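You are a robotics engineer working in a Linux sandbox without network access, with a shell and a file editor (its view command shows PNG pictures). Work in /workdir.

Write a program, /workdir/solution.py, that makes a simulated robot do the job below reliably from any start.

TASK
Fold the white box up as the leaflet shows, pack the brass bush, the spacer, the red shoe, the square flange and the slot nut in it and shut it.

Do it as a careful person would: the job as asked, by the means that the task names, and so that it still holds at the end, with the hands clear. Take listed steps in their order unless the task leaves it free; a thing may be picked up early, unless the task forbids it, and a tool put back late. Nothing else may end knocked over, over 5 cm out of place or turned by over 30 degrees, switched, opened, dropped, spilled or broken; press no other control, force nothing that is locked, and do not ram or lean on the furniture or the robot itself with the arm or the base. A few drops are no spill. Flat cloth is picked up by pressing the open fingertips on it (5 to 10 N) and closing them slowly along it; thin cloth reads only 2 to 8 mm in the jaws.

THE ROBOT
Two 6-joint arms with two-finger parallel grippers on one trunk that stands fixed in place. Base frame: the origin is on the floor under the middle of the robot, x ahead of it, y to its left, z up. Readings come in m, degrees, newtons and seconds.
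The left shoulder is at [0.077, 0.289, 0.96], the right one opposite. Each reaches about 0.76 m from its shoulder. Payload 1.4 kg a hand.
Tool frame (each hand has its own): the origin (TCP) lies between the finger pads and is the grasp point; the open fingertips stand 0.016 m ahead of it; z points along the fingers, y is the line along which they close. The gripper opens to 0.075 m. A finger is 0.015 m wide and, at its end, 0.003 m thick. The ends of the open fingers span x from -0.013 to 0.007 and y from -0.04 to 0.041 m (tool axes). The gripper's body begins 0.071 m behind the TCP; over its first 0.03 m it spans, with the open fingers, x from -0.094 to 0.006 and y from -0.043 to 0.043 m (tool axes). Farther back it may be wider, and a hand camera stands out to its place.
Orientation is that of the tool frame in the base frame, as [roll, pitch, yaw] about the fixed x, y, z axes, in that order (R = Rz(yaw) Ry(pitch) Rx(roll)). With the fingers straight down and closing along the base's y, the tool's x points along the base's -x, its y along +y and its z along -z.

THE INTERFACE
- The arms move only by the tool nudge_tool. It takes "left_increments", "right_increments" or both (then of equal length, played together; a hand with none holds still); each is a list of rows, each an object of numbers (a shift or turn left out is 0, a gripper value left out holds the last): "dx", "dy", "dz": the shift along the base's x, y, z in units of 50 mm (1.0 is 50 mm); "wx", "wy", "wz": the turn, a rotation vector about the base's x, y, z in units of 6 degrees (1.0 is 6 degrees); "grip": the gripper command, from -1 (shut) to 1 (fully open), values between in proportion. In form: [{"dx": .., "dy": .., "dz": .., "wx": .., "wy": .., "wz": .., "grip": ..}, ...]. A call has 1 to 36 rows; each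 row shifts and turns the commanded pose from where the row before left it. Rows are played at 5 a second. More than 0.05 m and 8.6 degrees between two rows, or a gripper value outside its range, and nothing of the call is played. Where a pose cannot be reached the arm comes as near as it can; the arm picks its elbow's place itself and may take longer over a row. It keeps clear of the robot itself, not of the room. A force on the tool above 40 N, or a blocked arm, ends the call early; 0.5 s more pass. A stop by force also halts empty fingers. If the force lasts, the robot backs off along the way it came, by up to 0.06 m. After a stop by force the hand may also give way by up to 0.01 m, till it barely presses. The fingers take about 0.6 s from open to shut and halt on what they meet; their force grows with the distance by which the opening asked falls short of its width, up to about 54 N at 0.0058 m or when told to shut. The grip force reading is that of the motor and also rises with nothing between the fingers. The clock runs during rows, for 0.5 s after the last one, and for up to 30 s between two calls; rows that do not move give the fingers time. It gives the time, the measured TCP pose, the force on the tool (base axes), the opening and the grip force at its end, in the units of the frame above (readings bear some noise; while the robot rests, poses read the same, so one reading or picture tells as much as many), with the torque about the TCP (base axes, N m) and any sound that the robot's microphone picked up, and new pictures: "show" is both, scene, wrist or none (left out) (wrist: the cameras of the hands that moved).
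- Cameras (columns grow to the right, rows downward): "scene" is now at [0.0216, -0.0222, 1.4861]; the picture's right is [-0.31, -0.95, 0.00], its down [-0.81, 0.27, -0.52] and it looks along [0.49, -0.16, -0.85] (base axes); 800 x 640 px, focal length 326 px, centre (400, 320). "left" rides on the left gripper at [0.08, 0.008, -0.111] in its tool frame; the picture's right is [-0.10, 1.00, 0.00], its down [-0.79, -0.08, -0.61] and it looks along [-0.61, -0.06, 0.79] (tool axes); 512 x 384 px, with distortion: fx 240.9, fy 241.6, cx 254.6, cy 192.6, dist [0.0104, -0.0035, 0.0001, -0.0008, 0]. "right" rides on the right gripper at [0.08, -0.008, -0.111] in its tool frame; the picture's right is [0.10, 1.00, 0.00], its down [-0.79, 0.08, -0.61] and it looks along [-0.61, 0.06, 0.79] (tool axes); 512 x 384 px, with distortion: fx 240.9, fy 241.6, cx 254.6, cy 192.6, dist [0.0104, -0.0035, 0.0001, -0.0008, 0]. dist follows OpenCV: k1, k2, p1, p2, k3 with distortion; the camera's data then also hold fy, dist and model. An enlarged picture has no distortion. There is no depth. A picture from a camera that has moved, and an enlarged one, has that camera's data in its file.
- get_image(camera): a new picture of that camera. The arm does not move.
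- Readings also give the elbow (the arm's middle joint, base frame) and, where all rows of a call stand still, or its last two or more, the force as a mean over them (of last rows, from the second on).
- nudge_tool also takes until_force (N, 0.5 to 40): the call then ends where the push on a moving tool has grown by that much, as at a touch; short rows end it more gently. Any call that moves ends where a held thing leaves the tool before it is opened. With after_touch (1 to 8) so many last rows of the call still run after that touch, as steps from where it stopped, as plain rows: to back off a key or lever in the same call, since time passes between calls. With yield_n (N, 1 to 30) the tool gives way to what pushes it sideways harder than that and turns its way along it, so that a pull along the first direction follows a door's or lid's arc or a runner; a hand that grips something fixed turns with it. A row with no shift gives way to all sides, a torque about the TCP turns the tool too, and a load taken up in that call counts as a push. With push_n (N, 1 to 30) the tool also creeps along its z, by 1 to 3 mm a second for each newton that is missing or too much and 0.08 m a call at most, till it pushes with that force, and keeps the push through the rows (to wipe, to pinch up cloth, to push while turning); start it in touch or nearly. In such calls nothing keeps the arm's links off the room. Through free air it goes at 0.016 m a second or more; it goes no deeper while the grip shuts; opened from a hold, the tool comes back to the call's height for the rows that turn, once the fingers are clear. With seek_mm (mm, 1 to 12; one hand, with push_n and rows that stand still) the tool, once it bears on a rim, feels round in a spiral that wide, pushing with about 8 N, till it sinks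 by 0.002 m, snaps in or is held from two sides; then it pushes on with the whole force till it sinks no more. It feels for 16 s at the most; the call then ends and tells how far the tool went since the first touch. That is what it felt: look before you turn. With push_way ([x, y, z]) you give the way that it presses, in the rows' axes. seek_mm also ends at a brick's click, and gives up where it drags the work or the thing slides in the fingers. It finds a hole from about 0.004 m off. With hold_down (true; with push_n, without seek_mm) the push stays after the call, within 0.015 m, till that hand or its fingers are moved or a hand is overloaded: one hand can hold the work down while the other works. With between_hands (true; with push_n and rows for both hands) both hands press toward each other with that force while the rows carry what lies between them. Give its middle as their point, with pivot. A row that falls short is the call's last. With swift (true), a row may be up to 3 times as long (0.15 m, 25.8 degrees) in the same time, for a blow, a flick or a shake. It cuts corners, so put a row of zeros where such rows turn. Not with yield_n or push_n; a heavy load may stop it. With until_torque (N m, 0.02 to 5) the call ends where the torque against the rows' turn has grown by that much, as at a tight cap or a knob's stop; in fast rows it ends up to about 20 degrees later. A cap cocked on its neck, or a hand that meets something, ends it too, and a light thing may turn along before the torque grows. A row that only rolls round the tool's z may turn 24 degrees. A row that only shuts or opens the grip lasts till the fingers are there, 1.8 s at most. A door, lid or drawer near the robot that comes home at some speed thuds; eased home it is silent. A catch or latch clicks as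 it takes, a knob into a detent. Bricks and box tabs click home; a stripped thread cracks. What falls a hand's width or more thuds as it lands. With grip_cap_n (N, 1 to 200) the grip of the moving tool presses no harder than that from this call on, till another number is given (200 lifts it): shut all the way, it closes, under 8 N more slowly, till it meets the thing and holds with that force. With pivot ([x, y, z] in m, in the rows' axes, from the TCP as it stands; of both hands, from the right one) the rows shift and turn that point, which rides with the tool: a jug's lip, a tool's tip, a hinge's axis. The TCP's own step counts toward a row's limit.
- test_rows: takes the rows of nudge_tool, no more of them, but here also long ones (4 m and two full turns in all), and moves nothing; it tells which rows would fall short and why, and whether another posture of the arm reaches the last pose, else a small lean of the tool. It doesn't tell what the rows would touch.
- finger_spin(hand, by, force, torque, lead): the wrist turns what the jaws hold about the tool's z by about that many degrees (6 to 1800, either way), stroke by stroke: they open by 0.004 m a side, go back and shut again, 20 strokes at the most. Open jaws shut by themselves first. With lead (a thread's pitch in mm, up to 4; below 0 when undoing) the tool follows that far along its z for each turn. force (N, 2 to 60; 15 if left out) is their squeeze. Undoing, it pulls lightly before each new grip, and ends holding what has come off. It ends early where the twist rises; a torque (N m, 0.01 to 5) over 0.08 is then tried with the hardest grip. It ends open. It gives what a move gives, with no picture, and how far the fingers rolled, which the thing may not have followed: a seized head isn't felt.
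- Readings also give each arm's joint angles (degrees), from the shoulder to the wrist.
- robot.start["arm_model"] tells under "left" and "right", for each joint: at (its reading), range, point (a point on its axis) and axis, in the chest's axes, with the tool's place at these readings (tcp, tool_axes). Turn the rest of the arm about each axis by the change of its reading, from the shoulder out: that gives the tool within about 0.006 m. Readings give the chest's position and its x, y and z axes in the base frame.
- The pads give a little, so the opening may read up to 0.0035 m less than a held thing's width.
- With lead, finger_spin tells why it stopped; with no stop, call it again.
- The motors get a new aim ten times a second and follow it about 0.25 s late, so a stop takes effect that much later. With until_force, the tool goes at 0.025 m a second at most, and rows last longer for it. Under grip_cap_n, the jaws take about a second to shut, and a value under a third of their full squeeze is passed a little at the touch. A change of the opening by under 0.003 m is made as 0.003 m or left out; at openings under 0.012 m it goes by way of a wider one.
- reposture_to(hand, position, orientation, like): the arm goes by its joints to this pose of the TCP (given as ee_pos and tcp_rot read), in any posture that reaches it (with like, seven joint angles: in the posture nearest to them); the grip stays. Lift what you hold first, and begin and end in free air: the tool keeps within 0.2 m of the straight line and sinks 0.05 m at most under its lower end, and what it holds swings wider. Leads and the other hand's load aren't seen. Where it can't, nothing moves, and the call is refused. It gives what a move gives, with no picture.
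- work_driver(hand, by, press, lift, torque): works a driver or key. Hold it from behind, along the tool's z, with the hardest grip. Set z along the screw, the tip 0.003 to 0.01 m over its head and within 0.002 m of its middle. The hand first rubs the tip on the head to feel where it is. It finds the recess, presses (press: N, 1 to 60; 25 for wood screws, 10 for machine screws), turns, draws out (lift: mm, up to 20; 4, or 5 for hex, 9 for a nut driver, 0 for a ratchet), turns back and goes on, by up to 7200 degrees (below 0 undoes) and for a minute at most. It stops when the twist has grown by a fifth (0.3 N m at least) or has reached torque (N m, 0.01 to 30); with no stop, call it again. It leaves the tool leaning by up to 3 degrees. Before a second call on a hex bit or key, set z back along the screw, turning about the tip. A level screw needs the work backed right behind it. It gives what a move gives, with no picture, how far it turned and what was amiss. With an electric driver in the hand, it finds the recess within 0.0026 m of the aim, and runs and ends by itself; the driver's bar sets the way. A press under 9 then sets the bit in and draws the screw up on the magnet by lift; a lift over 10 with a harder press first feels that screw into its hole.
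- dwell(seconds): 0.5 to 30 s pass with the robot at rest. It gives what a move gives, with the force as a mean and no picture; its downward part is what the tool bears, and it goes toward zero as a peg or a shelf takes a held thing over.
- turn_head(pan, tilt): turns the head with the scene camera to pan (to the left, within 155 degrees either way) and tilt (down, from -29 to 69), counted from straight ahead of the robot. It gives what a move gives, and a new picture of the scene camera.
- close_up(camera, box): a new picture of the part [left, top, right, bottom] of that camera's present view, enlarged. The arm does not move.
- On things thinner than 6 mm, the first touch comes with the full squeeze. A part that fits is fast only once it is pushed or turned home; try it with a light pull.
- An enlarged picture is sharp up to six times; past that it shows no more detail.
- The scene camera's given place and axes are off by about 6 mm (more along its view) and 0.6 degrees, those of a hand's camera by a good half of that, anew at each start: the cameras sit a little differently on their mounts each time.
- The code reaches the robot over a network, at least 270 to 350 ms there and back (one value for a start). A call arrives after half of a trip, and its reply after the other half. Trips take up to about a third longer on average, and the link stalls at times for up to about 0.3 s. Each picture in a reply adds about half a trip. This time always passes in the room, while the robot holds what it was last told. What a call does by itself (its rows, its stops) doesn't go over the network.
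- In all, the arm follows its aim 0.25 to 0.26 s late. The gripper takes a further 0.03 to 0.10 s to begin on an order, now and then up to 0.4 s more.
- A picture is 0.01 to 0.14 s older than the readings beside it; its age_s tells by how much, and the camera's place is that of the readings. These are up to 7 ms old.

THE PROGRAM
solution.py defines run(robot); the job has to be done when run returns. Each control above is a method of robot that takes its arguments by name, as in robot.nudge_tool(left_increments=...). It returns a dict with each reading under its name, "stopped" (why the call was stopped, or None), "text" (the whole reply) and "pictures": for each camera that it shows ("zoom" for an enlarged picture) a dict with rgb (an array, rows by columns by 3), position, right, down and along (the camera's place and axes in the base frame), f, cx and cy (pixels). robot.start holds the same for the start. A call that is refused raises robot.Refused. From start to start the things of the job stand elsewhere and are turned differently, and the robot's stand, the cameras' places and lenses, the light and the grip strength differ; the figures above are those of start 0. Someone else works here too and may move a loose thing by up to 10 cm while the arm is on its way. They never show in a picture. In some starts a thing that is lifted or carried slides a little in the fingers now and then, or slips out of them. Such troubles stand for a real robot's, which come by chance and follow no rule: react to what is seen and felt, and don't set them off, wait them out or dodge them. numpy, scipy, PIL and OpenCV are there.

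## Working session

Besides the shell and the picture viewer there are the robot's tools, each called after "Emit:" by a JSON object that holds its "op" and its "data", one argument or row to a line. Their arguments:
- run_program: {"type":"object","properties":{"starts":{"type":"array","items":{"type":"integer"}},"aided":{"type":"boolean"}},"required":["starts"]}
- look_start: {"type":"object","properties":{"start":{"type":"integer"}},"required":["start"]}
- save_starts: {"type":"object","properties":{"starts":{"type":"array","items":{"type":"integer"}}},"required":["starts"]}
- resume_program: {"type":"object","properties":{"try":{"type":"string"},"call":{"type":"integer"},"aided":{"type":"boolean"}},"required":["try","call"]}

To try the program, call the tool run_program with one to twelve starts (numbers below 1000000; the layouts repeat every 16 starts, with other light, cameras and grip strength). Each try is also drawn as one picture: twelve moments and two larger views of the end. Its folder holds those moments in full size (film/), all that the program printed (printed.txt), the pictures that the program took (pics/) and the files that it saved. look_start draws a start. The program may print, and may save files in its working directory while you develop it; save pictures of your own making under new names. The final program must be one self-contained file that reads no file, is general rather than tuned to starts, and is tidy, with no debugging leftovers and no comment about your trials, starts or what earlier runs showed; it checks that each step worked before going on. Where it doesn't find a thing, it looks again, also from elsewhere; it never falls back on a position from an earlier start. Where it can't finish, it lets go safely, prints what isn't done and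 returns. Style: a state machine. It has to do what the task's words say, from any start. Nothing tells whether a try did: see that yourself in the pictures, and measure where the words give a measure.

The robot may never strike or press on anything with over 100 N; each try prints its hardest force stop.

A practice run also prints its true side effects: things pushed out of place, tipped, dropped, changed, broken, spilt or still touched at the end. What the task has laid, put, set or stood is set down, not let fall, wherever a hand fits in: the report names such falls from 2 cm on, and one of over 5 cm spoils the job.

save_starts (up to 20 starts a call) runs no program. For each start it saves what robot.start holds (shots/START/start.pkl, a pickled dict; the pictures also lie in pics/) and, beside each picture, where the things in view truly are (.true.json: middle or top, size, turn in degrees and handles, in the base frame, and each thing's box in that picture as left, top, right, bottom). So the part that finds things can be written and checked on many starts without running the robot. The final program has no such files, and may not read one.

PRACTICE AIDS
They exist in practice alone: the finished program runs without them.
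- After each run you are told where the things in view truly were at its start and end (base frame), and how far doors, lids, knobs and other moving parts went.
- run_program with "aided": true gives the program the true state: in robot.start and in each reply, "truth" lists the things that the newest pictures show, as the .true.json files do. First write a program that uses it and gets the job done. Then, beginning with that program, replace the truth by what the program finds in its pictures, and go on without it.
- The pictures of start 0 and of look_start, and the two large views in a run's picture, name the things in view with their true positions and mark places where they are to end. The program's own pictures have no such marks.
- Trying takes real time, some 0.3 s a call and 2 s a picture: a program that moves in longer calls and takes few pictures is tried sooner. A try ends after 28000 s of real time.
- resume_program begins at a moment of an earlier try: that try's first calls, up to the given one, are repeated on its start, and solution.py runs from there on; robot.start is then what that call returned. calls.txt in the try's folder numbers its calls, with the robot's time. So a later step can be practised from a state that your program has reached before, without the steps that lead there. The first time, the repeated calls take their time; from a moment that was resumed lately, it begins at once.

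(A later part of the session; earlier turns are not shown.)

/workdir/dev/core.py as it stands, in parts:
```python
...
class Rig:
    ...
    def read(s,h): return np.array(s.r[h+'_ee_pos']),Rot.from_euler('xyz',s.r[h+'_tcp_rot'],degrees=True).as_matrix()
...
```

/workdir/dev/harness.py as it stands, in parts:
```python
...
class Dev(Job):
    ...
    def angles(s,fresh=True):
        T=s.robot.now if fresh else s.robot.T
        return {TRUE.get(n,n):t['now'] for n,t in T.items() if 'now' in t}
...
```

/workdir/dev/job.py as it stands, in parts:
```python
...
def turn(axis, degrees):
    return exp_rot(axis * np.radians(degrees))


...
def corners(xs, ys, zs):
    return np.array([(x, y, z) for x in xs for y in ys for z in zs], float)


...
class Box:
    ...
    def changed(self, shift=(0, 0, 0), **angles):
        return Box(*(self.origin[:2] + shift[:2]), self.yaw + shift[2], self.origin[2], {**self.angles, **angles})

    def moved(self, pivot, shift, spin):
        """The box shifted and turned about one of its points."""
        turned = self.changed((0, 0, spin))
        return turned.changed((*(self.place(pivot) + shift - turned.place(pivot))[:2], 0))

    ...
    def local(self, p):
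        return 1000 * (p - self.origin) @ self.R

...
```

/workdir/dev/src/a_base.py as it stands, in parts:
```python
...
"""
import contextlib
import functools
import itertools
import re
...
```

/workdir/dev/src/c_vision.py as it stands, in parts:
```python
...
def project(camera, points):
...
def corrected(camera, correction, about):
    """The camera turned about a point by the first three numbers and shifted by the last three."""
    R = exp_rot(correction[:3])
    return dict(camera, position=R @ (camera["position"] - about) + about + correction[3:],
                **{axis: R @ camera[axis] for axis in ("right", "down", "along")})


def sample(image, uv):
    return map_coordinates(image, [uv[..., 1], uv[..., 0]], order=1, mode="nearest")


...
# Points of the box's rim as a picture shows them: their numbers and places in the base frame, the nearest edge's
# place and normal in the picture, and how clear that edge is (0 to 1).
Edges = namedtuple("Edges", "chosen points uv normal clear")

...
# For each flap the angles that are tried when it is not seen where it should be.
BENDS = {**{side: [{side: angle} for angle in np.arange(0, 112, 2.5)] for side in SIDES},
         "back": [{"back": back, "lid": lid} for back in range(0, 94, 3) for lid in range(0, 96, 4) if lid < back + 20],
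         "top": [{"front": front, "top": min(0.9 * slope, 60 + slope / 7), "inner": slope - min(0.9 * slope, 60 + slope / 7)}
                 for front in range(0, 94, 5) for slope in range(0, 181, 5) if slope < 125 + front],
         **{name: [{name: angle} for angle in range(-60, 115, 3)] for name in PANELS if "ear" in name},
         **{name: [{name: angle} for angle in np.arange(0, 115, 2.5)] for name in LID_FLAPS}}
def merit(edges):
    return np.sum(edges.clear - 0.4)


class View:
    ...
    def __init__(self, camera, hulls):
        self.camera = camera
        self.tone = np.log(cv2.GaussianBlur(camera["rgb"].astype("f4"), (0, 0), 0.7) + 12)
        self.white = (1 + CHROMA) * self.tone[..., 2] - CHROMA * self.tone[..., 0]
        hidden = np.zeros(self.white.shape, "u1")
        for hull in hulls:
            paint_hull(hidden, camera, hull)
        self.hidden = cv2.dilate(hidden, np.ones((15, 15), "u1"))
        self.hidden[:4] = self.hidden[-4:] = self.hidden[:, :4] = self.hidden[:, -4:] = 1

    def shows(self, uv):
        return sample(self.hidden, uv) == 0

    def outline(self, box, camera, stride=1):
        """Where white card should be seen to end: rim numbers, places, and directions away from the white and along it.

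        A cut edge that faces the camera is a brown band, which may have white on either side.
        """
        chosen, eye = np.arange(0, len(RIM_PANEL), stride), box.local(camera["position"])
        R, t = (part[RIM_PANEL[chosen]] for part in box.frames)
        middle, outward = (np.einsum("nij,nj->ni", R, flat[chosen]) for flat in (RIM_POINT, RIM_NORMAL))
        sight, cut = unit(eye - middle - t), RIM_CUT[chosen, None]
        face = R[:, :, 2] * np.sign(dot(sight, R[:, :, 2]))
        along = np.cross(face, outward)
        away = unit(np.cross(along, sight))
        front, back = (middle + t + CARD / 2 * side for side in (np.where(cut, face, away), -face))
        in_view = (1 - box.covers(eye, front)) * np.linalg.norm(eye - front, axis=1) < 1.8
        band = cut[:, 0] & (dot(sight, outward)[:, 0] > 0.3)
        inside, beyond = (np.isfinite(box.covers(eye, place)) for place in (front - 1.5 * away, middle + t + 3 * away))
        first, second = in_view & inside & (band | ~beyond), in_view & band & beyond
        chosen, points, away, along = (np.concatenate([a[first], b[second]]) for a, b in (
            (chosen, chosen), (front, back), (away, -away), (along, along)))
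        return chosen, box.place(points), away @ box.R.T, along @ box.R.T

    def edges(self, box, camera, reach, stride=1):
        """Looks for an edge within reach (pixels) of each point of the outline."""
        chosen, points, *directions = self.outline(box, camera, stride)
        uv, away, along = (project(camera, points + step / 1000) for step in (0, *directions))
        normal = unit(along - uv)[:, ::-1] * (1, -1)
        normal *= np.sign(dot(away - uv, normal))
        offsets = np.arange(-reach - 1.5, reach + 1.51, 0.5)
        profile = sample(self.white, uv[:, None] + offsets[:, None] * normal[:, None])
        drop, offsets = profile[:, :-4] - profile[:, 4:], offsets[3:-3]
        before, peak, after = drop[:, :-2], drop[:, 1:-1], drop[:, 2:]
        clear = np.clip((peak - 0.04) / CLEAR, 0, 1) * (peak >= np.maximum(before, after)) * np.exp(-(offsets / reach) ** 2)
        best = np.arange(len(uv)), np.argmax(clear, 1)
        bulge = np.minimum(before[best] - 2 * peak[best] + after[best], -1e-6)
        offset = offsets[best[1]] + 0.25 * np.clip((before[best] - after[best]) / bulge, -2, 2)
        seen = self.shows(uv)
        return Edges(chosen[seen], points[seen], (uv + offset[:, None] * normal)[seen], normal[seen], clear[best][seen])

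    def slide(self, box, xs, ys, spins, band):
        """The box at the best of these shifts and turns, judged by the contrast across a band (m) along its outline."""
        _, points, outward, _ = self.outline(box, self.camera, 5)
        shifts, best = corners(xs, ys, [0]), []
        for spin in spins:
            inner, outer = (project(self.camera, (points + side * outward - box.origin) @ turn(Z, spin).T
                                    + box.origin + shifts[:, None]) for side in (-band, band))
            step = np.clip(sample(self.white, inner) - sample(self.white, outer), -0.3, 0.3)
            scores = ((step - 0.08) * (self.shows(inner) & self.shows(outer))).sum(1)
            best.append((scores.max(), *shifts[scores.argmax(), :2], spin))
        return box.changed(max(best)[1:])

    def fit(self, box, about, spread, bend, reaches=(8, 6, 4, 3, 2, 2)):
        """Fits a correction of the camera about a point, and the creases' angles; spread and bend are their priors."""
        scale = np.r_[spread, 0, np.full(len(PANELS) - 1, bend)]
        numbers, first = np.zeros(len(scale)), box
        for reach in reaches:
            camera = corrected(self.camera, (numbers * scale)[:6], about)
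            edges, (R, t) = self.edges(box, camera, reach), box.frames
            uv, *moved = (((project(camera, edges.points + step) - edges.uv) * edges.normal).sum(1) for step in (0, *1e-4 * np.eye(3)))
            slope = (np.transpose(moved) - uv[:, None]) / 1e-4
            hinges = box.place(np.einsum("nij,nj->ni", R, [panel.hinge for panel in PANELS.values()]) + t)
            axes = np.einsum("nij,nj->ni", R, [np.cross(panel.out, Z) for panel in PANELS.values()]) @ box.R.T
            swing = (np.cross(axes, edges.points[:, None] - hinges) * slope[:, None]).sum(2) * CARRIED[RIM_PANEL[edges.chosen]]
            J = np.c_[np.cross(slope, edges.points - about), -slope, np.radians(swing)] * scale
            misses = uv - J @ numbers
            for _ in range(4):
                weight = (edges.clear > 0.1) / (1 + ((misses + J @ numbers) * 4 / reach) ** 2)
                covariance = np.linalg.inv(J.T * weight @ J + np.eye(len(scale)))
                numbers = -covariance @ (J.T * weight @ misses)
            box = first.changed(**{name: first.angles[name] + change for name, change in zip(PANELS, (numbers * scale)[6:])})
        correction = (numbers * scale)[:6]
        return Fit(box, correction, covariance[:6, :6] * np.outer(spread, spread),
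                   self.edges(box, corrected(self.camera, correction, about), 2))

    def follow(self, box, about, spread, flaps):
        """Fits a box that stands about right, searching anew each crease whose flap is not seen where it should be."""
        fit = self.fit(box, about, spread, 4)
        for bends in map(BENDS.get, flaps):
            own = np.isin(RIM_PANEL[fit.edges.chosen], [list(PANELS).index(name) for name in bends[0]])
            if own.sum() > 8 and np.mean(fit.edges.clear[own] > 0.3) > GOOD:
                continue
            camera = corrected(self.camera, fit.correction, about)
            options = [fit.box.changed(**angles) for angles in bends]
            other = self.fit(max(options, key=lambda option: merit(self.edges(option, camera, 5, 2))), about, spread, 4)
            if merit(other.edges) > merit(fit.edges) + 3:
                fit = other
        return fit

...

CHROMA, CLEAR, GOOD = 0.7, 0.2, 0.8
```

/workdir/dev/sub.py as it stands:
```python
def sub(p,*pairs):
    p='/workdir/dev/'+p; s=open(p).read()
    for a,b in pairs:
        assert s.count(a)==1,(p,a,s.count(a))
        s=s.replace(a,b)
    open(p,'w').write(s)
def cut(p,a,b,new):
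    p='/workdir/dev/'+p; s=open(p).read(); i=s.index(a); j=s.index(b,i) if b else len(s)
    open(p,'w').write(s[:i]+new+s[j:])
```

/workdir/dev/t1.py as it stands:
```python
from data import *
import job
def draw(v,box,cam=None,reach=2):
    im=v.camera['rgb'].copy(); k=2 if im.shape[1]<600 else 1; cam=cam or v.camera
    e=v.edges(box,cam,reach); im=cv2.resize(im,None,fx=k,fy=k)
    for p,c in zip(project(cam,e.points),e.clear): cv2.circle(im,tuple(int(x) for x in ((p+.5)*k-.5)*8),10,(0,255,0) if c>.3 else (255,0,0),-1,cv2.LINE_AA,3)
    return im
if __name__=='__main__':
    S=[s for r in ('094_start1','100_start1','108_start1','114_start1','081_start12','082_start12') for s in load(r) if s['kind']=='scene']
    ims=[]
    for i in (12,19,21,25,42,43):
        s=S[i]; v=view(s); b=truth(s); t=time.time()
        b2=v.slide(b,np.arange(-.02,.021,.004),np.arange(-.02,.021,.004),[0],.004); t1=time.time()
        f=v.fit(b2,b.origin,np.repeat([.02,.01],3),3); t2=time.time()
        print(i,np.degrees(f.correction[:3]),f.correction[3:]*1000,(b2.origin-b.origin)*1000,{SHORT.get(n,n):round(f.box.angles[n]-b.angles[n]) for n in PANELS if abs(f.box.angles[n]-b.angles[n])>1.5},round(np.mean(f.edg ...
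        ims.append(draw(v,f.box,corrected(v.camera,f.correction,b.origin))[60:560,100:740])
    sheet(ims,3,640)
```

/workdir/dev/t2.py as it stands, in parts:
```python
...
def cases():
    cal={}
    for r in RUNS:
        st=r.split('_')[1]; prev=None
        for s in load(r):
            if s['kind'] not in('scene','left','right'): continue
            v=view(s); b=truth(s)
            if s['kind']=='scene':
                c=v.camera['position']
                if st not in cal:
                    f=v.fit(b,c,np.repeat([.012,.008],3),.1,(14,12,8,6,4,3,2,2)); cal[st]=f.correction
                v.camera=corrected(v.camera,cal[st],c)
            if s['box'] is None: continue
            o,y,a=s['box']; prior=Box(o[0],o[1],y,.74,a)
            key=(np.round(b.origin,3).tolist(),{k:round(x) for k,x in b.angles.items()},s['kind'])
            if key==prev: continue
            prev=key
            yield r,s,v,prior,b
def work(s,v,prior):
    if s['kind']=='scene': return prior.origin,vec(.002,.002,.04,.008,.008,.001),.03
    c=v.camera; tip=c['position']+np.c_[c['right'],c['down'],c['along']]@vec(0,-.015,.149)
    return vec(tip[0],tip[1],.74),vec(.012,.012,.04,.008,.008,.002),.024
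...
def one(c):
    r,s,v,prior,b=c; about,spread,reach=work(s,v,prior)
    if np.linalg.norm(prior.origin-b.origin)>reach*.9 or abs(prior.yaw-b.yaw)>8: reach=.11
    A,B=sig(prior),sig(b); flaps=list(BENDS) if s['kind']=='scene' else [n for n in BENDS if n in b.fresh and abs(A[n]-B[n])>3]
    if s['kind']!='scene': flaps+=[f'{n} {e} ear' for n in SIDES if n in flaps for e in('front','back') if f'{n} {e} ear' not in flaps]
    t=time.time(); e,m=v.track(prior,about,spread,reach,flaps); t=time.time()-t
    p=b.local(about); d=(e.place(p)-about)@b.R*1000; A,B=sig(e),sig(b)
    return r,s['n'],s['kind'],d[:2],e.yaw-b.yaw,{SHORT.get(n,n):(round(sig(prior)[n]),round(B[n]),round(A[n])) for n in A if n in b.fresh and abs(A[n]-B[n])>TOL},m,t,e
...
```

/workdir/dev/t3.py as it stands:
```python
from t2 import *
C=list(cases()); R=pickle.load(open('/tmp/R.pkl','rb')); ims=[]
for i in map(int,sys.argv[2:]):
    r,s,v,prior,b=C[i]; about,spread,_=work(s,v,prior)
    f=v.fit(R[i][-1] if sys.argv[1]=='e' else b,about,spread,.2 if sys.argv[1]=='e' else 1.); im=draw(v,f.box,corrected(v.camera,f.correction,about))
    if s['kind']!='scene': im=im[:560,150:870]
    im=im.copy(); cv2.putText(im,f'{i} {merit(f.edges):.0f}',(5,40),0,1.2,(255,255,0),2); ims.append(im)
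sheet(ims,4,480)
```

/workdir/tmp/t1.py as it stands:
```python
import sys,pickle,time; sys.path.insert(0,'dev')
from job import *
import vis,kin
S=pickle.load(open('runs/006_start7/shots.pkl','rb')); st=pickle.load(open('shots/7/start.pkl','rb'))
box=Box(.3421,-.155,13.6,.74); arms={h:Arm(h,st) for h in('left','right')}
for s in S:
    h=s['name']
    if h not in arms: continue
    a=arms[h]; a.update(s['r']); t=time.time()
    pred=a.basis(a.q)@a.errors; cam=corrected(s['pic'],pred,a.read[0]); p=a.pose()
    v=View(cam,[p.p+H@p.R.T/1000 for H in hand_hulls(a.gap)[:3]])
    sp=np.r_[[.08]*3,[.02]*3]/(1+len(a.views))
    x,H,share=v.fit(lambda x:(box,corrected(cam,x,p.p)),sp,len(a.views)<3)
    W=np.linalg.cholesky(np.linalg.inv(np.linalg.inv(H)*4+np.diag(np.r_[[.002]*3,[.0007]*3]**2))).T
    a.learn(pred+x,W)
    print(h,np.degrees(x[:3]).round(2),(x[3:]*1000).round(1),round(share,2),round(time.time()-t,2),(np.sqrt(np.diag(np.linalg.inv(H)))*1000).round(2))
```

View /workdir/tmp/l.png

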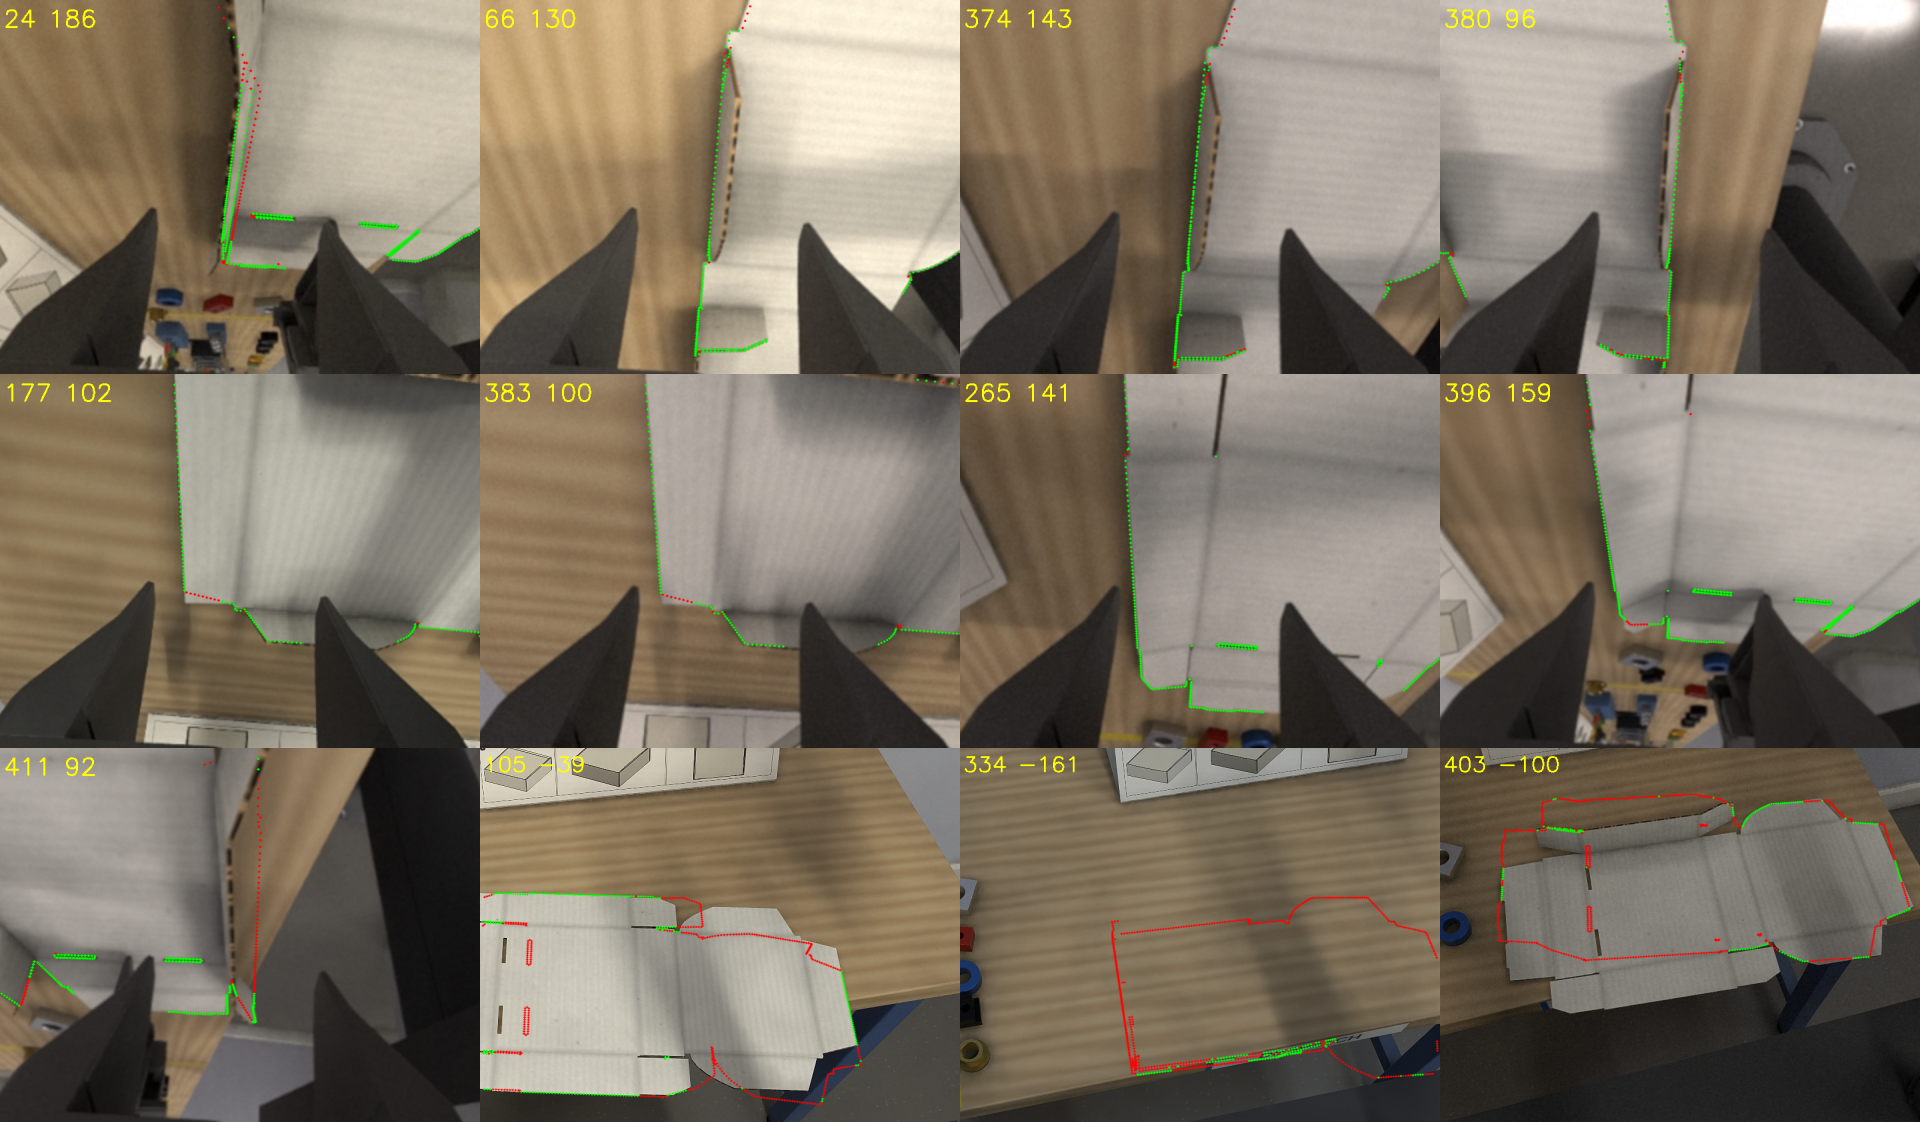

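```bash
cd /workdir/dev; cat > /tmp/p.py <<'E'
exec(open('/workdir/dev/sub.py').read())
sub('src/c_vision.py',("""BENDS = {**{side: [{side: angle} for angle in np.arange(0, 112, 2.5)] for side in SIDES},
""","""BENDS = {**{side: [{side: angle} for angle in np.arange(0, 112, 2.5)]
            + [{side: angle, side + " front ear": ear, side + " back ear": ear}
               for angle in np.arange(70, 101, 2.5) for ear in (-12, -25, -38)] for side in SIDES},
"""))
cut('src/c_vision.py','    def slide(self','    def fit(self','''    def slide(self, box, reach, swing):
        """The box where the contrast across its outline is best, within a reach (m) and a swing (degrees)."""
        _, points, away, _ = self.outline(box, self.camera, 6)
        count, middle, best = int(np.clip(reach / 0.012, 6, 24)), points.mean(0), []
        shifts = corners(*[np.linspace(-reach, reach, 2 * count + 1)] * 2, [0])
        for spin in np.linspace(-swing, swing, 2 * int(max(swing / 3, 3)) + 1):
            inner, outer = (project(self.camera, (points + side * (0.002 + 0.6 * reach / count) * away - middle) @ turn(Z, spin).T
                                    + middle + shifts[:, None]) for side in (-1, 1))
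            step = np.clip(sample(self.white, inner) - sample(self.white, outer), -0.5, 0.5)
            scores = ((step - 0.12) * (self.shows(inner) & self.shows(outer))).sum(1)
            best.append((scores.max(), spin, shifts[scores.argmax()]))
        _, spin, shift = max(best, key=lambda option: option[0])
        box = box.moved(box.local(middle), shift, spin)
        return self.slide(box, 0.018, 4) if reach > 0.03 else box

''')
cut('src/c_vision.py','    def follow(self','CHROMA, CLEAR','''    def search(self, fit, flap, about, spread):
        """The best of a fit and of those that start from other likely angles of a flap."""
        camera, fits = corrected(self.camera, fit.correction, about), [fit]
        options = sorted((fit.box.changed(**angles) for angles in BENDS[flap]),
                         key=lambda option: -merit(self.edges(option, camera, 5, 2)))
        for _ in range(3):
            fits.append(self.fit(options[0], about, spread, 6))
            options = [option for option in options
                       if max(abs(option.angles[name] - options[0].angles[name]) for name in PANELS) > 8]
        best = max(fits, key=lambda fit: merit(fit.edges))
        return best if merit(best.edges) > merit(fit.edges) + 2 else fit

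    def track(self, box, about, spread, reach, bent=(), suspect=()):
        """The box as this picture shows it, within reach (m) of where it was, and the share of its outline that matches.

        The bent flaps are searched at all angles, the suspect ones only if they are not seen where they should be.
        """
        starts = box, self.slide(box, reach, 4 + 150 * reach)
        fit = max((self.fit(start, about, spread, 5) for start in starts), key=lambda fit: merit(fit.edges))
        for flap in (*bent, *suspect):
            own = np.isin(RIM_PANEL[fit.edges.chosen], [list(PANELS).index(name) for name in BENDS[flap][0]])
            if flap in bent or np.sum(fit.edges.clear[own] > 0.3) < 0.75 * own.sum() + 2:
                fit = self.search(fit, flap, about, spread)
        found = fit.box.moved(fit.box.local(about), -fit.correction[3:], -np.degrees(fit.correction[2]))
        return found, np.sum(fit.edges.clear > 0.3) / (len(fit.edges.clear) + 15)


''')
sub('t2.py',("e,m=v.track(prior,about,spread,reach,flaps)","e,m=v.track(prior,about,spread,reach,*(((),flaps) if s['kind']=='scene' else (flaps,)))"),
("    if s['kind']!='scene': flaps+=","    if s['kind']!='scene': flaps=[n for n in flaps if not('ear' in n and n.split()[0] in flaps)]\n    if 0: flaps+="),("reach=.11","reach=.16 if s['kind']=='scene' else .05"))
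E
python3 /tmp/p.py; export OMP_NUM_THREADS=1 OPENBLAS_NUM_THREADS=1; time python3 t2.py 1 | cut -c1-150 | head -90
```

```text
scene 108 med [0.6 0.5 0.3] p90 [1.4 1.  0.6] max [543.7  24.   41.7] angle errs 5 match [0.2, 0.9, 0.96] t [0.2 7.1]
left 125 med [0.5 1.  0.2] p90 [1.8 2.6 0.5] max [11.3  5.   1.6] angle errs 8 match [0.54, 0.77, 0.91] t [0.1 3.5]
right 184 med [0.6 1.1 0.2] p90 [2.6 2.3 0.4] max [6.  6.6 1.5] angle errs 26 match [0.53, 0.75, 0.91] t [0.1 0.8]
24 075_start12 174 right [2.5 2.4] 0.5 {'fB': (0, -11, -32)} 0.89
25 075_start12 181 right [-4.2  6.6] -0.1 {'far': (80, 88, 80)} 0.86
28 075_start12 202 right [-1.5 -2.5] -0.3 {'near': (24, 78, 23), 'nF': (1, -3, 2)} 0.69
29 075_start12 209 right [-3.  -1.9] -0.5 {'nF': (-3, -33, -4), 'nB': (-3, -33, -9)} 0.74
33 075_start12 227 left [-1.3 -3. ] 0.5 {'front': (1, 0, -6)} 0.89
58 076_start12 312 right [ 0.  -1.8] -0.2 {'front': (90, 90, 83)} 0.91
77 076_start12 445 scene [ 1.9 -1.6] 0.4 {'tuck': (1, 1, 6)} 0.94
101 081_start12 530 scene [ 1.  -0.2] 0.3 {'top': (181, 179, 189), 'far': (90, 90, 78)} 0.9
116 083_start0 178 right [0.5 1.8] 0.2 {'fB': (-20, -38, -45)} 0.9
118 083_start0 193 right [ 3.6 -3.4] 1.2 {'near': (15, 87, 37), 'nF': (0, -40, -8), 'nB': (0, -40, 2)} 0.68
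157 093_start0 267 right [ 0.3 -1.3] 0.1 {'fF': (81, 81, -18)} 0.8
166 093_start0 326 right [ 1.1 -1.3] -0.0 {'far': (91, 91, 85)} 0.9
167 093_start0 332 right [ 1.8 -0.8] 0.2 {'fW': (33, 83, 94)} 0.8
237 087_start7 217 right [ 1.7 -1.4] 0.0 {'fB': (0, -14, -22)} 0.9
240 087_start7 243 right [-0.5 -1.5] 0.2 {'near': (9, 25, 15)} 0.94
242 087_start7 257 right [-4.7 -1.2] -0.8 {'near': (48, 78, 46), 'nF': (1, -10, 7), 'nB': (0, -10, 0)} 0.64
243 087_start7 264 right [-0.9 -3.5] 0.3 {'nF': (-10, -40, -17)} 0.72
271 096_start1 189 right [-0. -1.] -0.1 {'near': (0, 20, 13)} 0.95
273 096_start1 206 right [-1.3 -1.1] -0.1 {'near': (45, 70, 51)} 0.62
280 096_start1 254 left [-11.3   2.1] 1.6 {'near': (85, 85, 79)} 0.54
282 096_start1 267 left [ 0.3 -0.8] 0.2 {'nF': (82, 4, -60)} 0.94
298 100_start1 172 right [-6.  -2.5] -1.5 {'near': (36, 71, 30)} 0.53
302 100_start1 192 right [-0.2  0.8] -0.2 {'nF': (-1, -1, -7)} 0.91
303 100_start1 201 right [-0.  -1.5] -0.3 {'near': (70, 88, 66), 'nF': (-1, -39, -3), 'nB': (-1, -39, 2)} 0.68
307 100_start1 219 left [-1.5 -0.7] 0.1 {'fB': (-40, -40, -33)} 0.84
323 100_start1 326 left [ 2.5 -5. ] -0.6 {'top': (42, 41, 33), 'nB': (-39, -39, -28)} 0.84
325 100_start1 339 right [ 0.2 -2.1] -0.3 {'fF': (82, 80, 87)} 0.86
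327 100_start1 349 left [-0.7 -3.8] 0.1 {'top': (41, 78, 71)} 0.84
334 100_start1 384 scene [-543.7   24. ] -41.7 {'front': (90, 82, 97), 'top': (180, 124, 183), 'back': (0, -1, 11), 'far': (89, 92, 25), 'near': (89, 
345 102_start1 276 left [ 0.9 -3.4] -0.1 {'top': (15, 82, 75)} 0.85
354 102_start1 319 left [ 0.4 -0.8] -0.0 {'front': (26, 26, 18), 'top': (82, 66, 72)} 0.86
367 114_start1 313 right [-0.3 -0.8] 0.0 {'front': (89, 90, 85)} 0.87
390 114_start1 544 scene [ 0.5 -0.7] 0.1 {'top': (181, 180, 105)} 0.94
399 094_start8 111 right [ 1.5 -0.3] -0.2 {'fB': (-1, -24, -3)} 0.89
401 094_start8 132 scene [ 1.  -0.4] 0.7 {'tuck': (0, 1, 6)} 0.88
409 094_start8 179 right [-0.7 -1.3] 0.2 {'near': (1, 23, 13)} 0.88
410 094_start8 186 right [-1.1 -3.4] -0.3 {'near': (23, 55, 24), 'nF': (1, 0, 6)} 0.63
411 094_start8 193 right [ 2.2 -6.2] 0.9 {'near': (55, 80, 58), 'nF': (0, -21, -6), 'nB': (0, -21, 4)} 0.71
412 094_start8 200 right [-0.5 -3.5] -0.0 {'near': (80, 90, 85)} 0.82
real	1m48.664s
user	3m9.709s
sys	0m3.510s
```

```bash
cd /workdir/dev; python3 t3.py t 28 118 242 273 298 303 410 411 167 280 25 29
```

```text
(no output)
```

View /workdir/tmp/l.png

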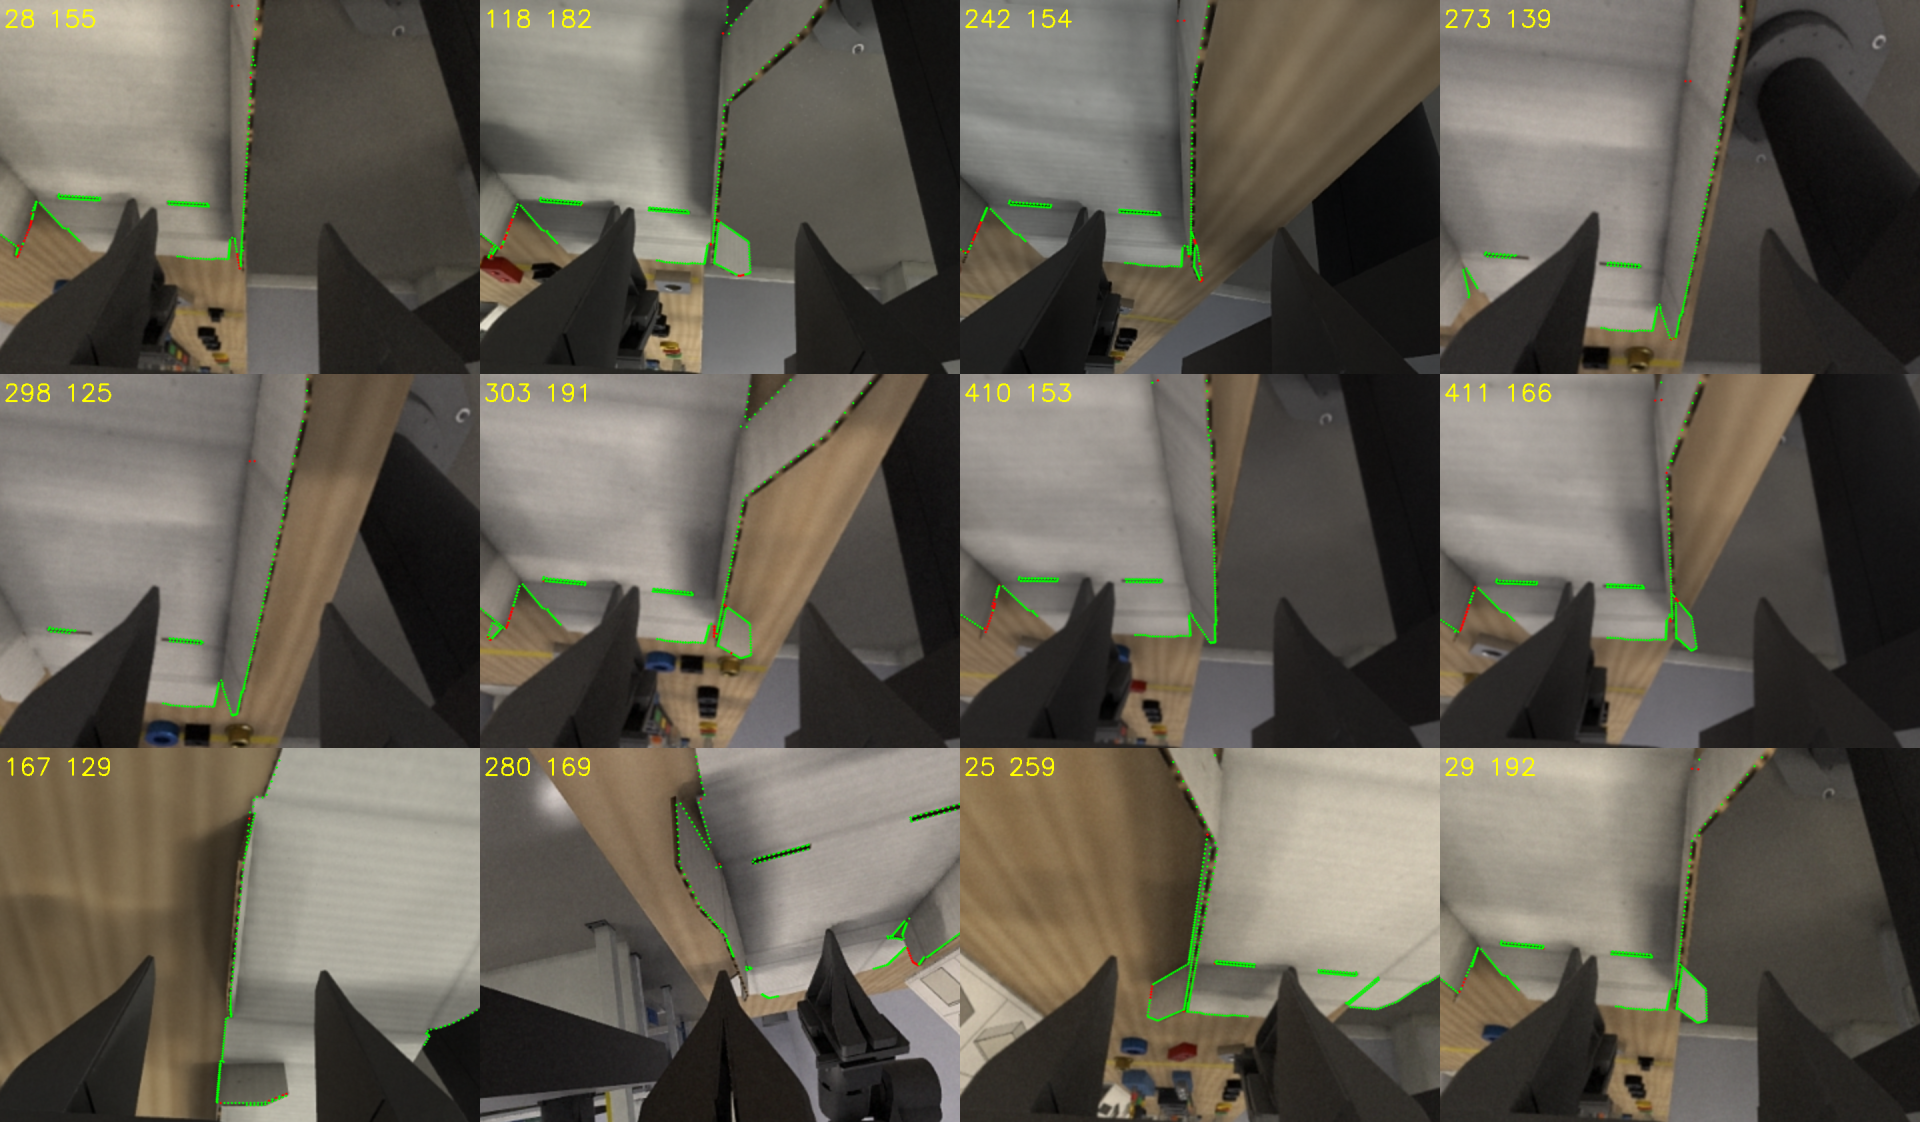

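```bash
cd /workdir/dev; cat > /tmp/p.py <<'E'
exec(open('/workdir/dev/sub.py').read())
sub('src/a_base.py',("import contextlib\n","import contextlib\nimport copy\n"))
sub('src/c_vision.py',("""# place and normal in the picture, and how clear that edge is (0 to 1).
Edges = namedtuple("Edges", "chosen points uv normal clear")""","""# place and normal in the picture, how clear that edge is (0 to 1) and a weight for its length.
Edges = namedtuple("Edges", "chosen points uv normal clear weight")"""),
("    return np.sum(edges.clear - 0.4)\n","""    return edges.weight @ (edges.clear - 0.4)


def match(edges, among=True):
    \"\"\"The share of these edges that were found; it is low if there are only few.\"\"\"
    return np.sum(edges.weight * among * (edges.clear > 0.3)) / (np.sum(edges.weight * among) + 3)
"""),
("        self.camera = camera\n","        self.camera, self.heeded = camera, np.arange(len(RIM_PANEL))\n"),
("chosen, eye = np.arange(0, len(RIM_PANEL), stride), box","chosen, eye = self.heeded[::stride], box"),
("""        seen = self.shows(uv)
        return Edges(chosen[seen], points[seen], (uv + offset[:, None] * normal)[seen], normal[seen], clear[best][seen])
""","""        seen, weight = self.shows(uv), np.minimum(np.linalg.norm(along - uv, axis=1), 1.5)
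        return Edges(*(part[seen] for part in (chosen, points, uv + offset[:, None] * normal, normal, clear[best], weight)))
"""),
("weight = (edges.clear > 0.1) / (1","weight = edges.weight * (edges.clear > 0.1) / (1"),
("""        best = max(fits, key=lambda fit: merit(fit.edges))
        return best if merit(best.edges) > merit(fit.edges) + 2 else fit
""","""        best = max(fits, key=lambda fit: merit(fit.edges))
        return best if merit(best.edges) > merit(fit.edges) + 2 else fit
"""),
("""        starts = box, self.slide(box, reach, 4 + 150 * reach)
        fit = max((self.fit(start, about, spread, 5) for start in starts), key=lambda fit: merit(fit.edges))
""","""        rest = copy.copy(self)
        rest.heeded = np.flatnonzero(~CARRIED[:, np.isin(list(PANELS), bent)].any(1)[RIM_PANEL])
        starts = box, rest.slide(box, reach, 4 + 150 * reach)
        fit = max((rest.fit(start, about, spread, 5) for start in starts), key=lambda fit: merit(fit.edges))
"""),
("""            own = np.isin(RIM_PANEL[fit.edges.chosen], [list(PANELS).index(name) for name in BENDS[flap][0]])
            if flap in bent or np.sum(fit.edges.clear[own] > 0.3) < 0.75 * own.sum() + 2:
""","""            if flap in bent or match(fit.edges, np.isin(list(PANELS), list(BENDS[flap][0]))[RIM_PANEL[fit.edges.chosen]]) < 0.7:
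"""),
("np.sum(fit.edges.clear > 0.3) / (len(fit.edges.clear) + 15)","match(fit.edges)"),
("""        camera, fits = corrected(self.camera, fit.correction, about), [fit]
""","""        camera, fits = corrected(self.camera, fit.correction, about), [self.fit(fit.box, about, spread, 6, fit.correction)]
"""),("fits.append(self.fit(options[0], about, spread, 6))","fits.append(self.fit(options[0], about, spread, 6, fit.correction))"),
("merit(fit.edges) + 2 else fit","merit(fits[0].edges) + 2 else fits[0]"),
("def fit(self, box, about, spread, bend, reaches=(8, 6, 4, 3, 2, 2)):","def fit(self, box, about, spread, bend, correction=np.zeros(6), reaches=(8, 6, 4, 3, 2, 2)):"),
("numbers, first = np.zeros(len(scale)), box","numbers, first = np.r_[correction / spread, np.zeros(len(PANELS))], box"))
sub('t2.py',(",.1,(14,12",",.1,np.zeros(6),(14,12"))
E
python3 /tmp/p.py; export OMP_NUM_THREADS=1 OPENBLAS_NUM_THREADS=1; time python3 t2.py 1 | cut -c1-150 | head -90
```

```text
scene 108 med [0.6 0.5 0.3] p90 [1.3 1.  0.6] max [545.4  24.7  41.6] angle errs 6 match [0.07, 0.91, 0.98] t [0.3 9.4]
left 125 med [0.6 1.  0.2] p90 [1.8 2.5 0.5] max [11.6  5.3  1.5] angle errs 9 match [0.36, 0.79, 0.95] t [0.1 3.9]
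right 184 med [0.6 1.1 0.1] p90 [2.7 2.3 0.3] max [19.8  4.1  1.1] angle errs 25 match [0.56, 0.79, 0.95] t [0.2 0.9]
27 075_start12 195 right [-0.2 -2. ] 0.3 {'near': (7, 24, 18)} 0.95
28 075_start12 202 right [-2.7 -2.7] -0.6 {'near': (24, 78, 26), 'nF': (1, -3, 8)} 0.68
29 075_start12 209 right [-4.2 -1.2] -0.9 {'near': (78, 87, 81), 'nF': (-3, -33, -3), 'nB': (-3, -33, -10)} 0.7
32 075_start12 219 left [ 1.1 -1. ] 0.2 {'near': (87, 87, 92)} 0.8
58 076_start12 312 right [ 0.1 -1.8] -0.2 {'front': (90, 90, 84)} 0.95
65 076_start12 371 right [ 2.8 -0.9] 0.4 {'far': (91, 91, 85)} 0.94
100 081_start12 522 scene [ 1.2 -0.6] 0.1 {'top': (180, 181, 102)} 0.97
101 081_start12 530 scene [1.  0.1] 0.4 {'top': (181, 179, 188), 'fB': (90, 90, 82)} 0.92
103 082_start12 554 scene [ 0.8 -3. ] -0.3 {'nB': (90, 89, 82)} 0.93
118 083_start0 193 right [-5.  -1.7] -1.1 {'near': (15, 87, 14), 'nF': (0, -40, -1), 'nB': (0, -40, 0)} 0.65
157 093_start0 267 right [-0.2 -0.9] 0.0 {'fF': (81, 81, -41)} 0.81
162 093_start0 300 right [-1.2 -1.4] -0.5 {'back': (0, 0, -7)} 0.92
166 093_start0 326 right [ 1.1 -1.8] -0.0 {'far': (91, 91, 85), 'fB': (84, 84, 78)} 0.95
167 093_start0 332 right [ 1.8 -1. ] 0.1 {'fW': (33, 83, 93)} 0.81
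240 087_start7 243 right [-0.8 -2.3] 0.1 {'near': (9, 25, 10)} 0.95
242 087_start7 257 right [-4.2 -1.5] -0.6 {'near': (48, 78, 46), 'nF': (1, -10, 6), 'nB': (0, -10, 0)} 0.64
243 087_start7 264 right [-0.3 -3. ] 0.1 {'nF': (-10, -40, -7)} 0.79
271 096_start1 189 right [ 0.1 -1.3] -0.1 {'near': (0, 20, 13)} 0.99
272 096_start1 198 right [2.  0.2] 0.0 {'near': (20, 45, 38)} 0.96
273 096_start1 206 right [-0.4 -2. ] 0.2 {'near': (45, 70, 47)} 0.62
279 096_start1 246 left [ 2.5 -1.2] -0.2 {'top': (0, 0, 5)} 0.87
280 096_start1 254 left [-11.6   4.1] 1.5 {} 0.36
282 096_start1 267 left [ 0.2 -0.8] 0.2 {'nF': (82, 4, -60)} 0.99
298 100_start1 172 right [19.8 -0.5] -0.1 {'near': (36, 71, 38)} 0.56
303 100_start1 201 right [ 1.7 -2. ] 0.2 {'near': (70, 88, 65), 'nF': (-1, -39, -3), 'nB': (-1, -39, 1)} 0.68
312 100_start1 250 left [-0.1 -1.4] 0.0 {'fB': (-39, -39, -7), 'near': (88, 88, 93)} 0.91
323 100_start1 326 left [ 2.6 -5.3] -0.7 {'top': (42, 41, 35)} 0.85
325 100_start1 339 right [ 0.2 -1.9] -0.3 {'fF': (82, 80, -31)} 0.87
327 100_start1 349 left [-0.6 -3.8] 0.1 {'top': (41, 78, 72)} 0.9
334 100_start1 384 scene [-545.4   24.7] -41.6 {'front': (90, 82, 59), 'top': (180, 124, 135), 'back': (0, -1, 88), 'far': (89, 92, 22), 'fB': (-37, -
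345 102_start1 276 left [ 0.5 -3.2] -0.0 {'top': (15, 82, 75)} 0.91
354 102_start1 319 left [ 1.2 -2.5] 0.1 {'front': (26, 26, 18), 'top': (82, 66, 73)} 0.92
357 108_start1 244 left [-0.9 -1.8] -0.1 {'near': (88, 88, 94)} 0.94
367 114_start1 313 right [-0.2 -0.9] 0.0 {'front': (89, 90, 84)} 0.9
383 114_start1 429 right [0.1 0.7] 0.3 {'tuck': (0, 21, 15)} 0.91
390 114_start1 544 scene [ 0.6 -0.9] 0.1 {'front': (90, 90, 79), 'top': (181, 180, 123)} 0.97
401 094_start8 132 scene [ 1.  -0.4] 0.7 {'tuck': (0, 1, 7)} 0.87
409 094_start8 179 right [-0.7 -1.4] 0.2 {'near': (1, 23, 13)} 0.91
410 094_start8 186 right [-1.2 -2.9] -0.3 {'near': (23, 55, 25), 'nF': (1, 0, 7)} 0.66
411 094_start8 193 right [ 3.7 -4. ] 0.8 {'near': (55, 80, 58), 'nF': (0, -21, -1), 'nB': (0, -21, 0)} 0.68
412 094_start8 200 right [-0.3 -4.1] 0.1 {'near': (80, 90, 85)} 0.87
real	1m53.957s
user	3m22.551s
sys	0m2.968s
```

```bash
cd /workdir/dev; cat > t4.py <<'E'
from t2 import *
C=list(cases())
for i,flap in ((28,'near'),(298,'near')):
    r,s,v,prior,b=C[i]; about,spread,reach=work(s,v,prior)
    rest=copy.copy(v); rest.heeded=np.flatnonzero(~CARRIED[:,np.isin(list(PANELS),[flap])].any(1)[RIM_PANEL])
    for st in (prior,rest.slide(prior,reach,8)):
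        f=rest.fit(st,about,spread,5); print((st.origin-b.origin)*1000,round(st.yaw-b.yaw,1),np.degrees(f.correction[:3]),f.correction[3:]*1000,round(merit(f.edges)),round(match(f.edges),2))
    cam=corrected(v.camera,f.correction,about)
    print([round(merit(v.edges(f.box.changed(**a),cam,5,2))) for a in BENDS[flap][:45]])
    f=v.fit(b,about,spread,5); print('true',np.degrees(f.correction[:3]),f.correction[3:]*1000,round(merit(f.edges)))
E
python3 t4.py
```

```text
[-9.  2.  0.] -3.7 [ 0.3  0.5 -3.1] [-8.1 10.1 -0.1] 90 0.96
[0.3 0.8 0. ] -1.1 [ 0.1  0.3 -0.8] [ 1.1  5.1 -0.1] 90 0.95
[35, 35, 35, 35, 35, 34, 34, 34, 35, 35, 35, 35, 35, 34, 35, 35, 35, 34, 34, 34, 34, 34, 33, 33, 34, 34, 34, 33, 34, 34, 35, 35, 35, 34, 35, 35, 35, 36, 35, 36, 36, 35, 35, 36, 36]
true [0.1 0.2 0.2] [ 1.   2.7 -0.1] 124
[-1.  0.  0.] 0.7 [ 0.1 -0.   0.6] [-0.3  0.6  0.2] 58 0.97
[ 3. -8.  0.] 0.7 [ 0.  -0.1  0.5] [ 3.2 -6.9 -0. ] 58 0.97
[17, 34, 43, 40, 27, 14, 10, 9, 8, 7, 6, 6, 7, 7, 7, 9, 10, 9, 8, 9, 9, 9, 11, 11, 11, 11, 12, 12, 12, 12, 12, 13, 12, 13, 14, 14, 14, 14, 15, 16, 17, 18, 32, 50, 47]
true [ 0.2  0.  -0. ] [0.3 1.1 0.5] 105
```

```bash
cd /workdir/dev; sed -i 's/for name in PANELS if "ear" in name}/for name in PANELS if name.endswith(" ear")}/' src/c_vision.py; sed -i "s/not('ear' in n and/not(n.endswith(' ear') and/" t2.py; python3 t4.py | grep -v "^\[.*\] -\?[0-9.]* \["; export OMP_NUM_THREADS=1 OPENBLAS_NUM_THREADS=1; time python3 t2.py 1 | cut -c1-130 | head -90
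```

```text
[34, 34, 34, 33, 33, 34, 34, 34, 33, 34, 34, 34, 35, 35, 35, 34, 35, 35, 35, 35, 36, 36, 36, 36, 36, 36, 35, 36, 36, 37, 45, 62, 60, 41, 25, 39, 27, 25, 8, 6, 5, 4, 4, 4, 2]
true [0.1 0.2 0.2] [ 1.   2.7 -0.1] 124
[9, 9, 11, 11, 11, 11, 11, 12, 12, 12, 12, 12, 12, 13, 12, 12, 13, 14, 14, 15, 14, 14, 15, 16, 17, 18, 22, 41, 53, 45, 26, 17, 13, 13, 13, 12, 14, 20, 6, -5, -13, -17, -19, -20, -20]
true [ 0.2  0.  -0. ] [0.3 1.1 0.5] 105
scene 108 med [0.6 0.5 0.3] p90 [1.3 1.  0.6] max [537.6  29.9  41.5] angle errs 6 match [0.14, 0.91, 0.98] t [0.2 8. ]
left 125 med [0.6 1.  0.2] p90 [1.8 2.5 0.5] max [11.6  5.3  1.5] angle errs 9 match [0.36, 0.79, 0.95] t [0.1 3.2]
right 184 med [0.6 1.1 0.1] p90 [2.3 2.2 0.3] max [4.1 3.4 0.6] angle errs 9 match [0.81, 0.88, 0.95] t [0.4 1. ]
32 075_start12 219 left [ 1.1 -1. ] 0.2 {'near': (87, 87, 92)} 0.8
58 076_start12 312 right [ 0.1 -1.8] -0.2 {'front': (90, 90, 84)} 0.95
65 076_start12 371 right [ 2.8 -0.9] 0.4 {'far': (91, 91, 85)} 0.94
100 081_start12 522 scene [ 1.2 -0.6] 0.1 {'top': (180, 181, 102)} 0.97
101 081_start12 530 scene [1.  0.1] 0.4 {'top': (181, 179, 188), 'fB': (90, 90, 82)} 0.92
103 082_start12 554 scene [ 0.8 -3. ] -0.3 {'nB': (90, 89, 82)} 0.93
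157 093_start0 267 right [-0.2 -0.9] 0.0 {'fF': (81, 81, -41)} 0.81
162 093_start0 300 right [-1.2 -1.4] -0.5 {'back': (0, 0, -7)} 0.92
166 093_start0 326 right [ 1.1 -1.8] -0.0 {'far': (91, 91, 85), 'fB': (84, 84, 78)} 0.95
167 093_start0 332 right [ 1.8 -1. ] 0.1 {'fW': (33, 83, 93)} 0.81
279 096_start1 246 left [ 2.5 -1.2] -0.2 {'top': (0, 0, 5)} 0.87
280 096_start1 254 left [-11.6   4.1] 1.5 {} 0.36
282 096_start1 267 left [ 0.2 -0.8] 0.2 {'nF': (82, 4, -60)} 0.99
312 100_start1 250 left [-0.1 -1.4] 0.0 {'fB': (-39, -39, -7), 'near': (88, 88, 93)} 0.91
323 100_start1 326 left [ 2.6 -5.3] -0.7 {'top': (42, 41, 35)} 0.85
325 100_start1 339 right [ 0.2 -1.9] -0.3 {'fF': (82, 80, -31)} 0.87
327 100_start1 349 left [-0.6 -3.8] 0.1 {'top': (41, 78, 72)} 0.9
334 100_start1 384 scene [-537.6   29.9] -41.5 {'front': (90, 82, 59), 'top': (180, 124, 137), 'back': (0, -1, 79), 'far': (89, 92
345 102_start1 276 left [ 0.5 -3.2] -0.0 {'top': (15, 82, 75)} 0.91
354 102_start1 319 left [ 1.2 -2.5] 0.1 {'front': (26, 26, 18), 'top': (82, 66, 73)} 0.92
357 108_start1 244 left [-0.9 -1.8] -0.1 {'near': (88, 88, 94)} 0.94
367 114_start1 313 right [-0.2 -0.9] 0.0 {'front': (89, 90, 84)} 0.9
383 114_start1 429 right [0.1 0.7] 0.3 {'tuck': (0, 21, 15)} 0.91
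390 114_start1 544 scene [ 0.6 -0.9] 0.1 {'front': (90, 90, 79), 'top': (181, 180, 123)} 0.97
401 094_start8 132 scene [ 1.  -0.4] 0.7 {'tuck': (0, 1, 7)} 0.87
real	1m54.761s
user	3m21.979s
sys	0m2.069s
```

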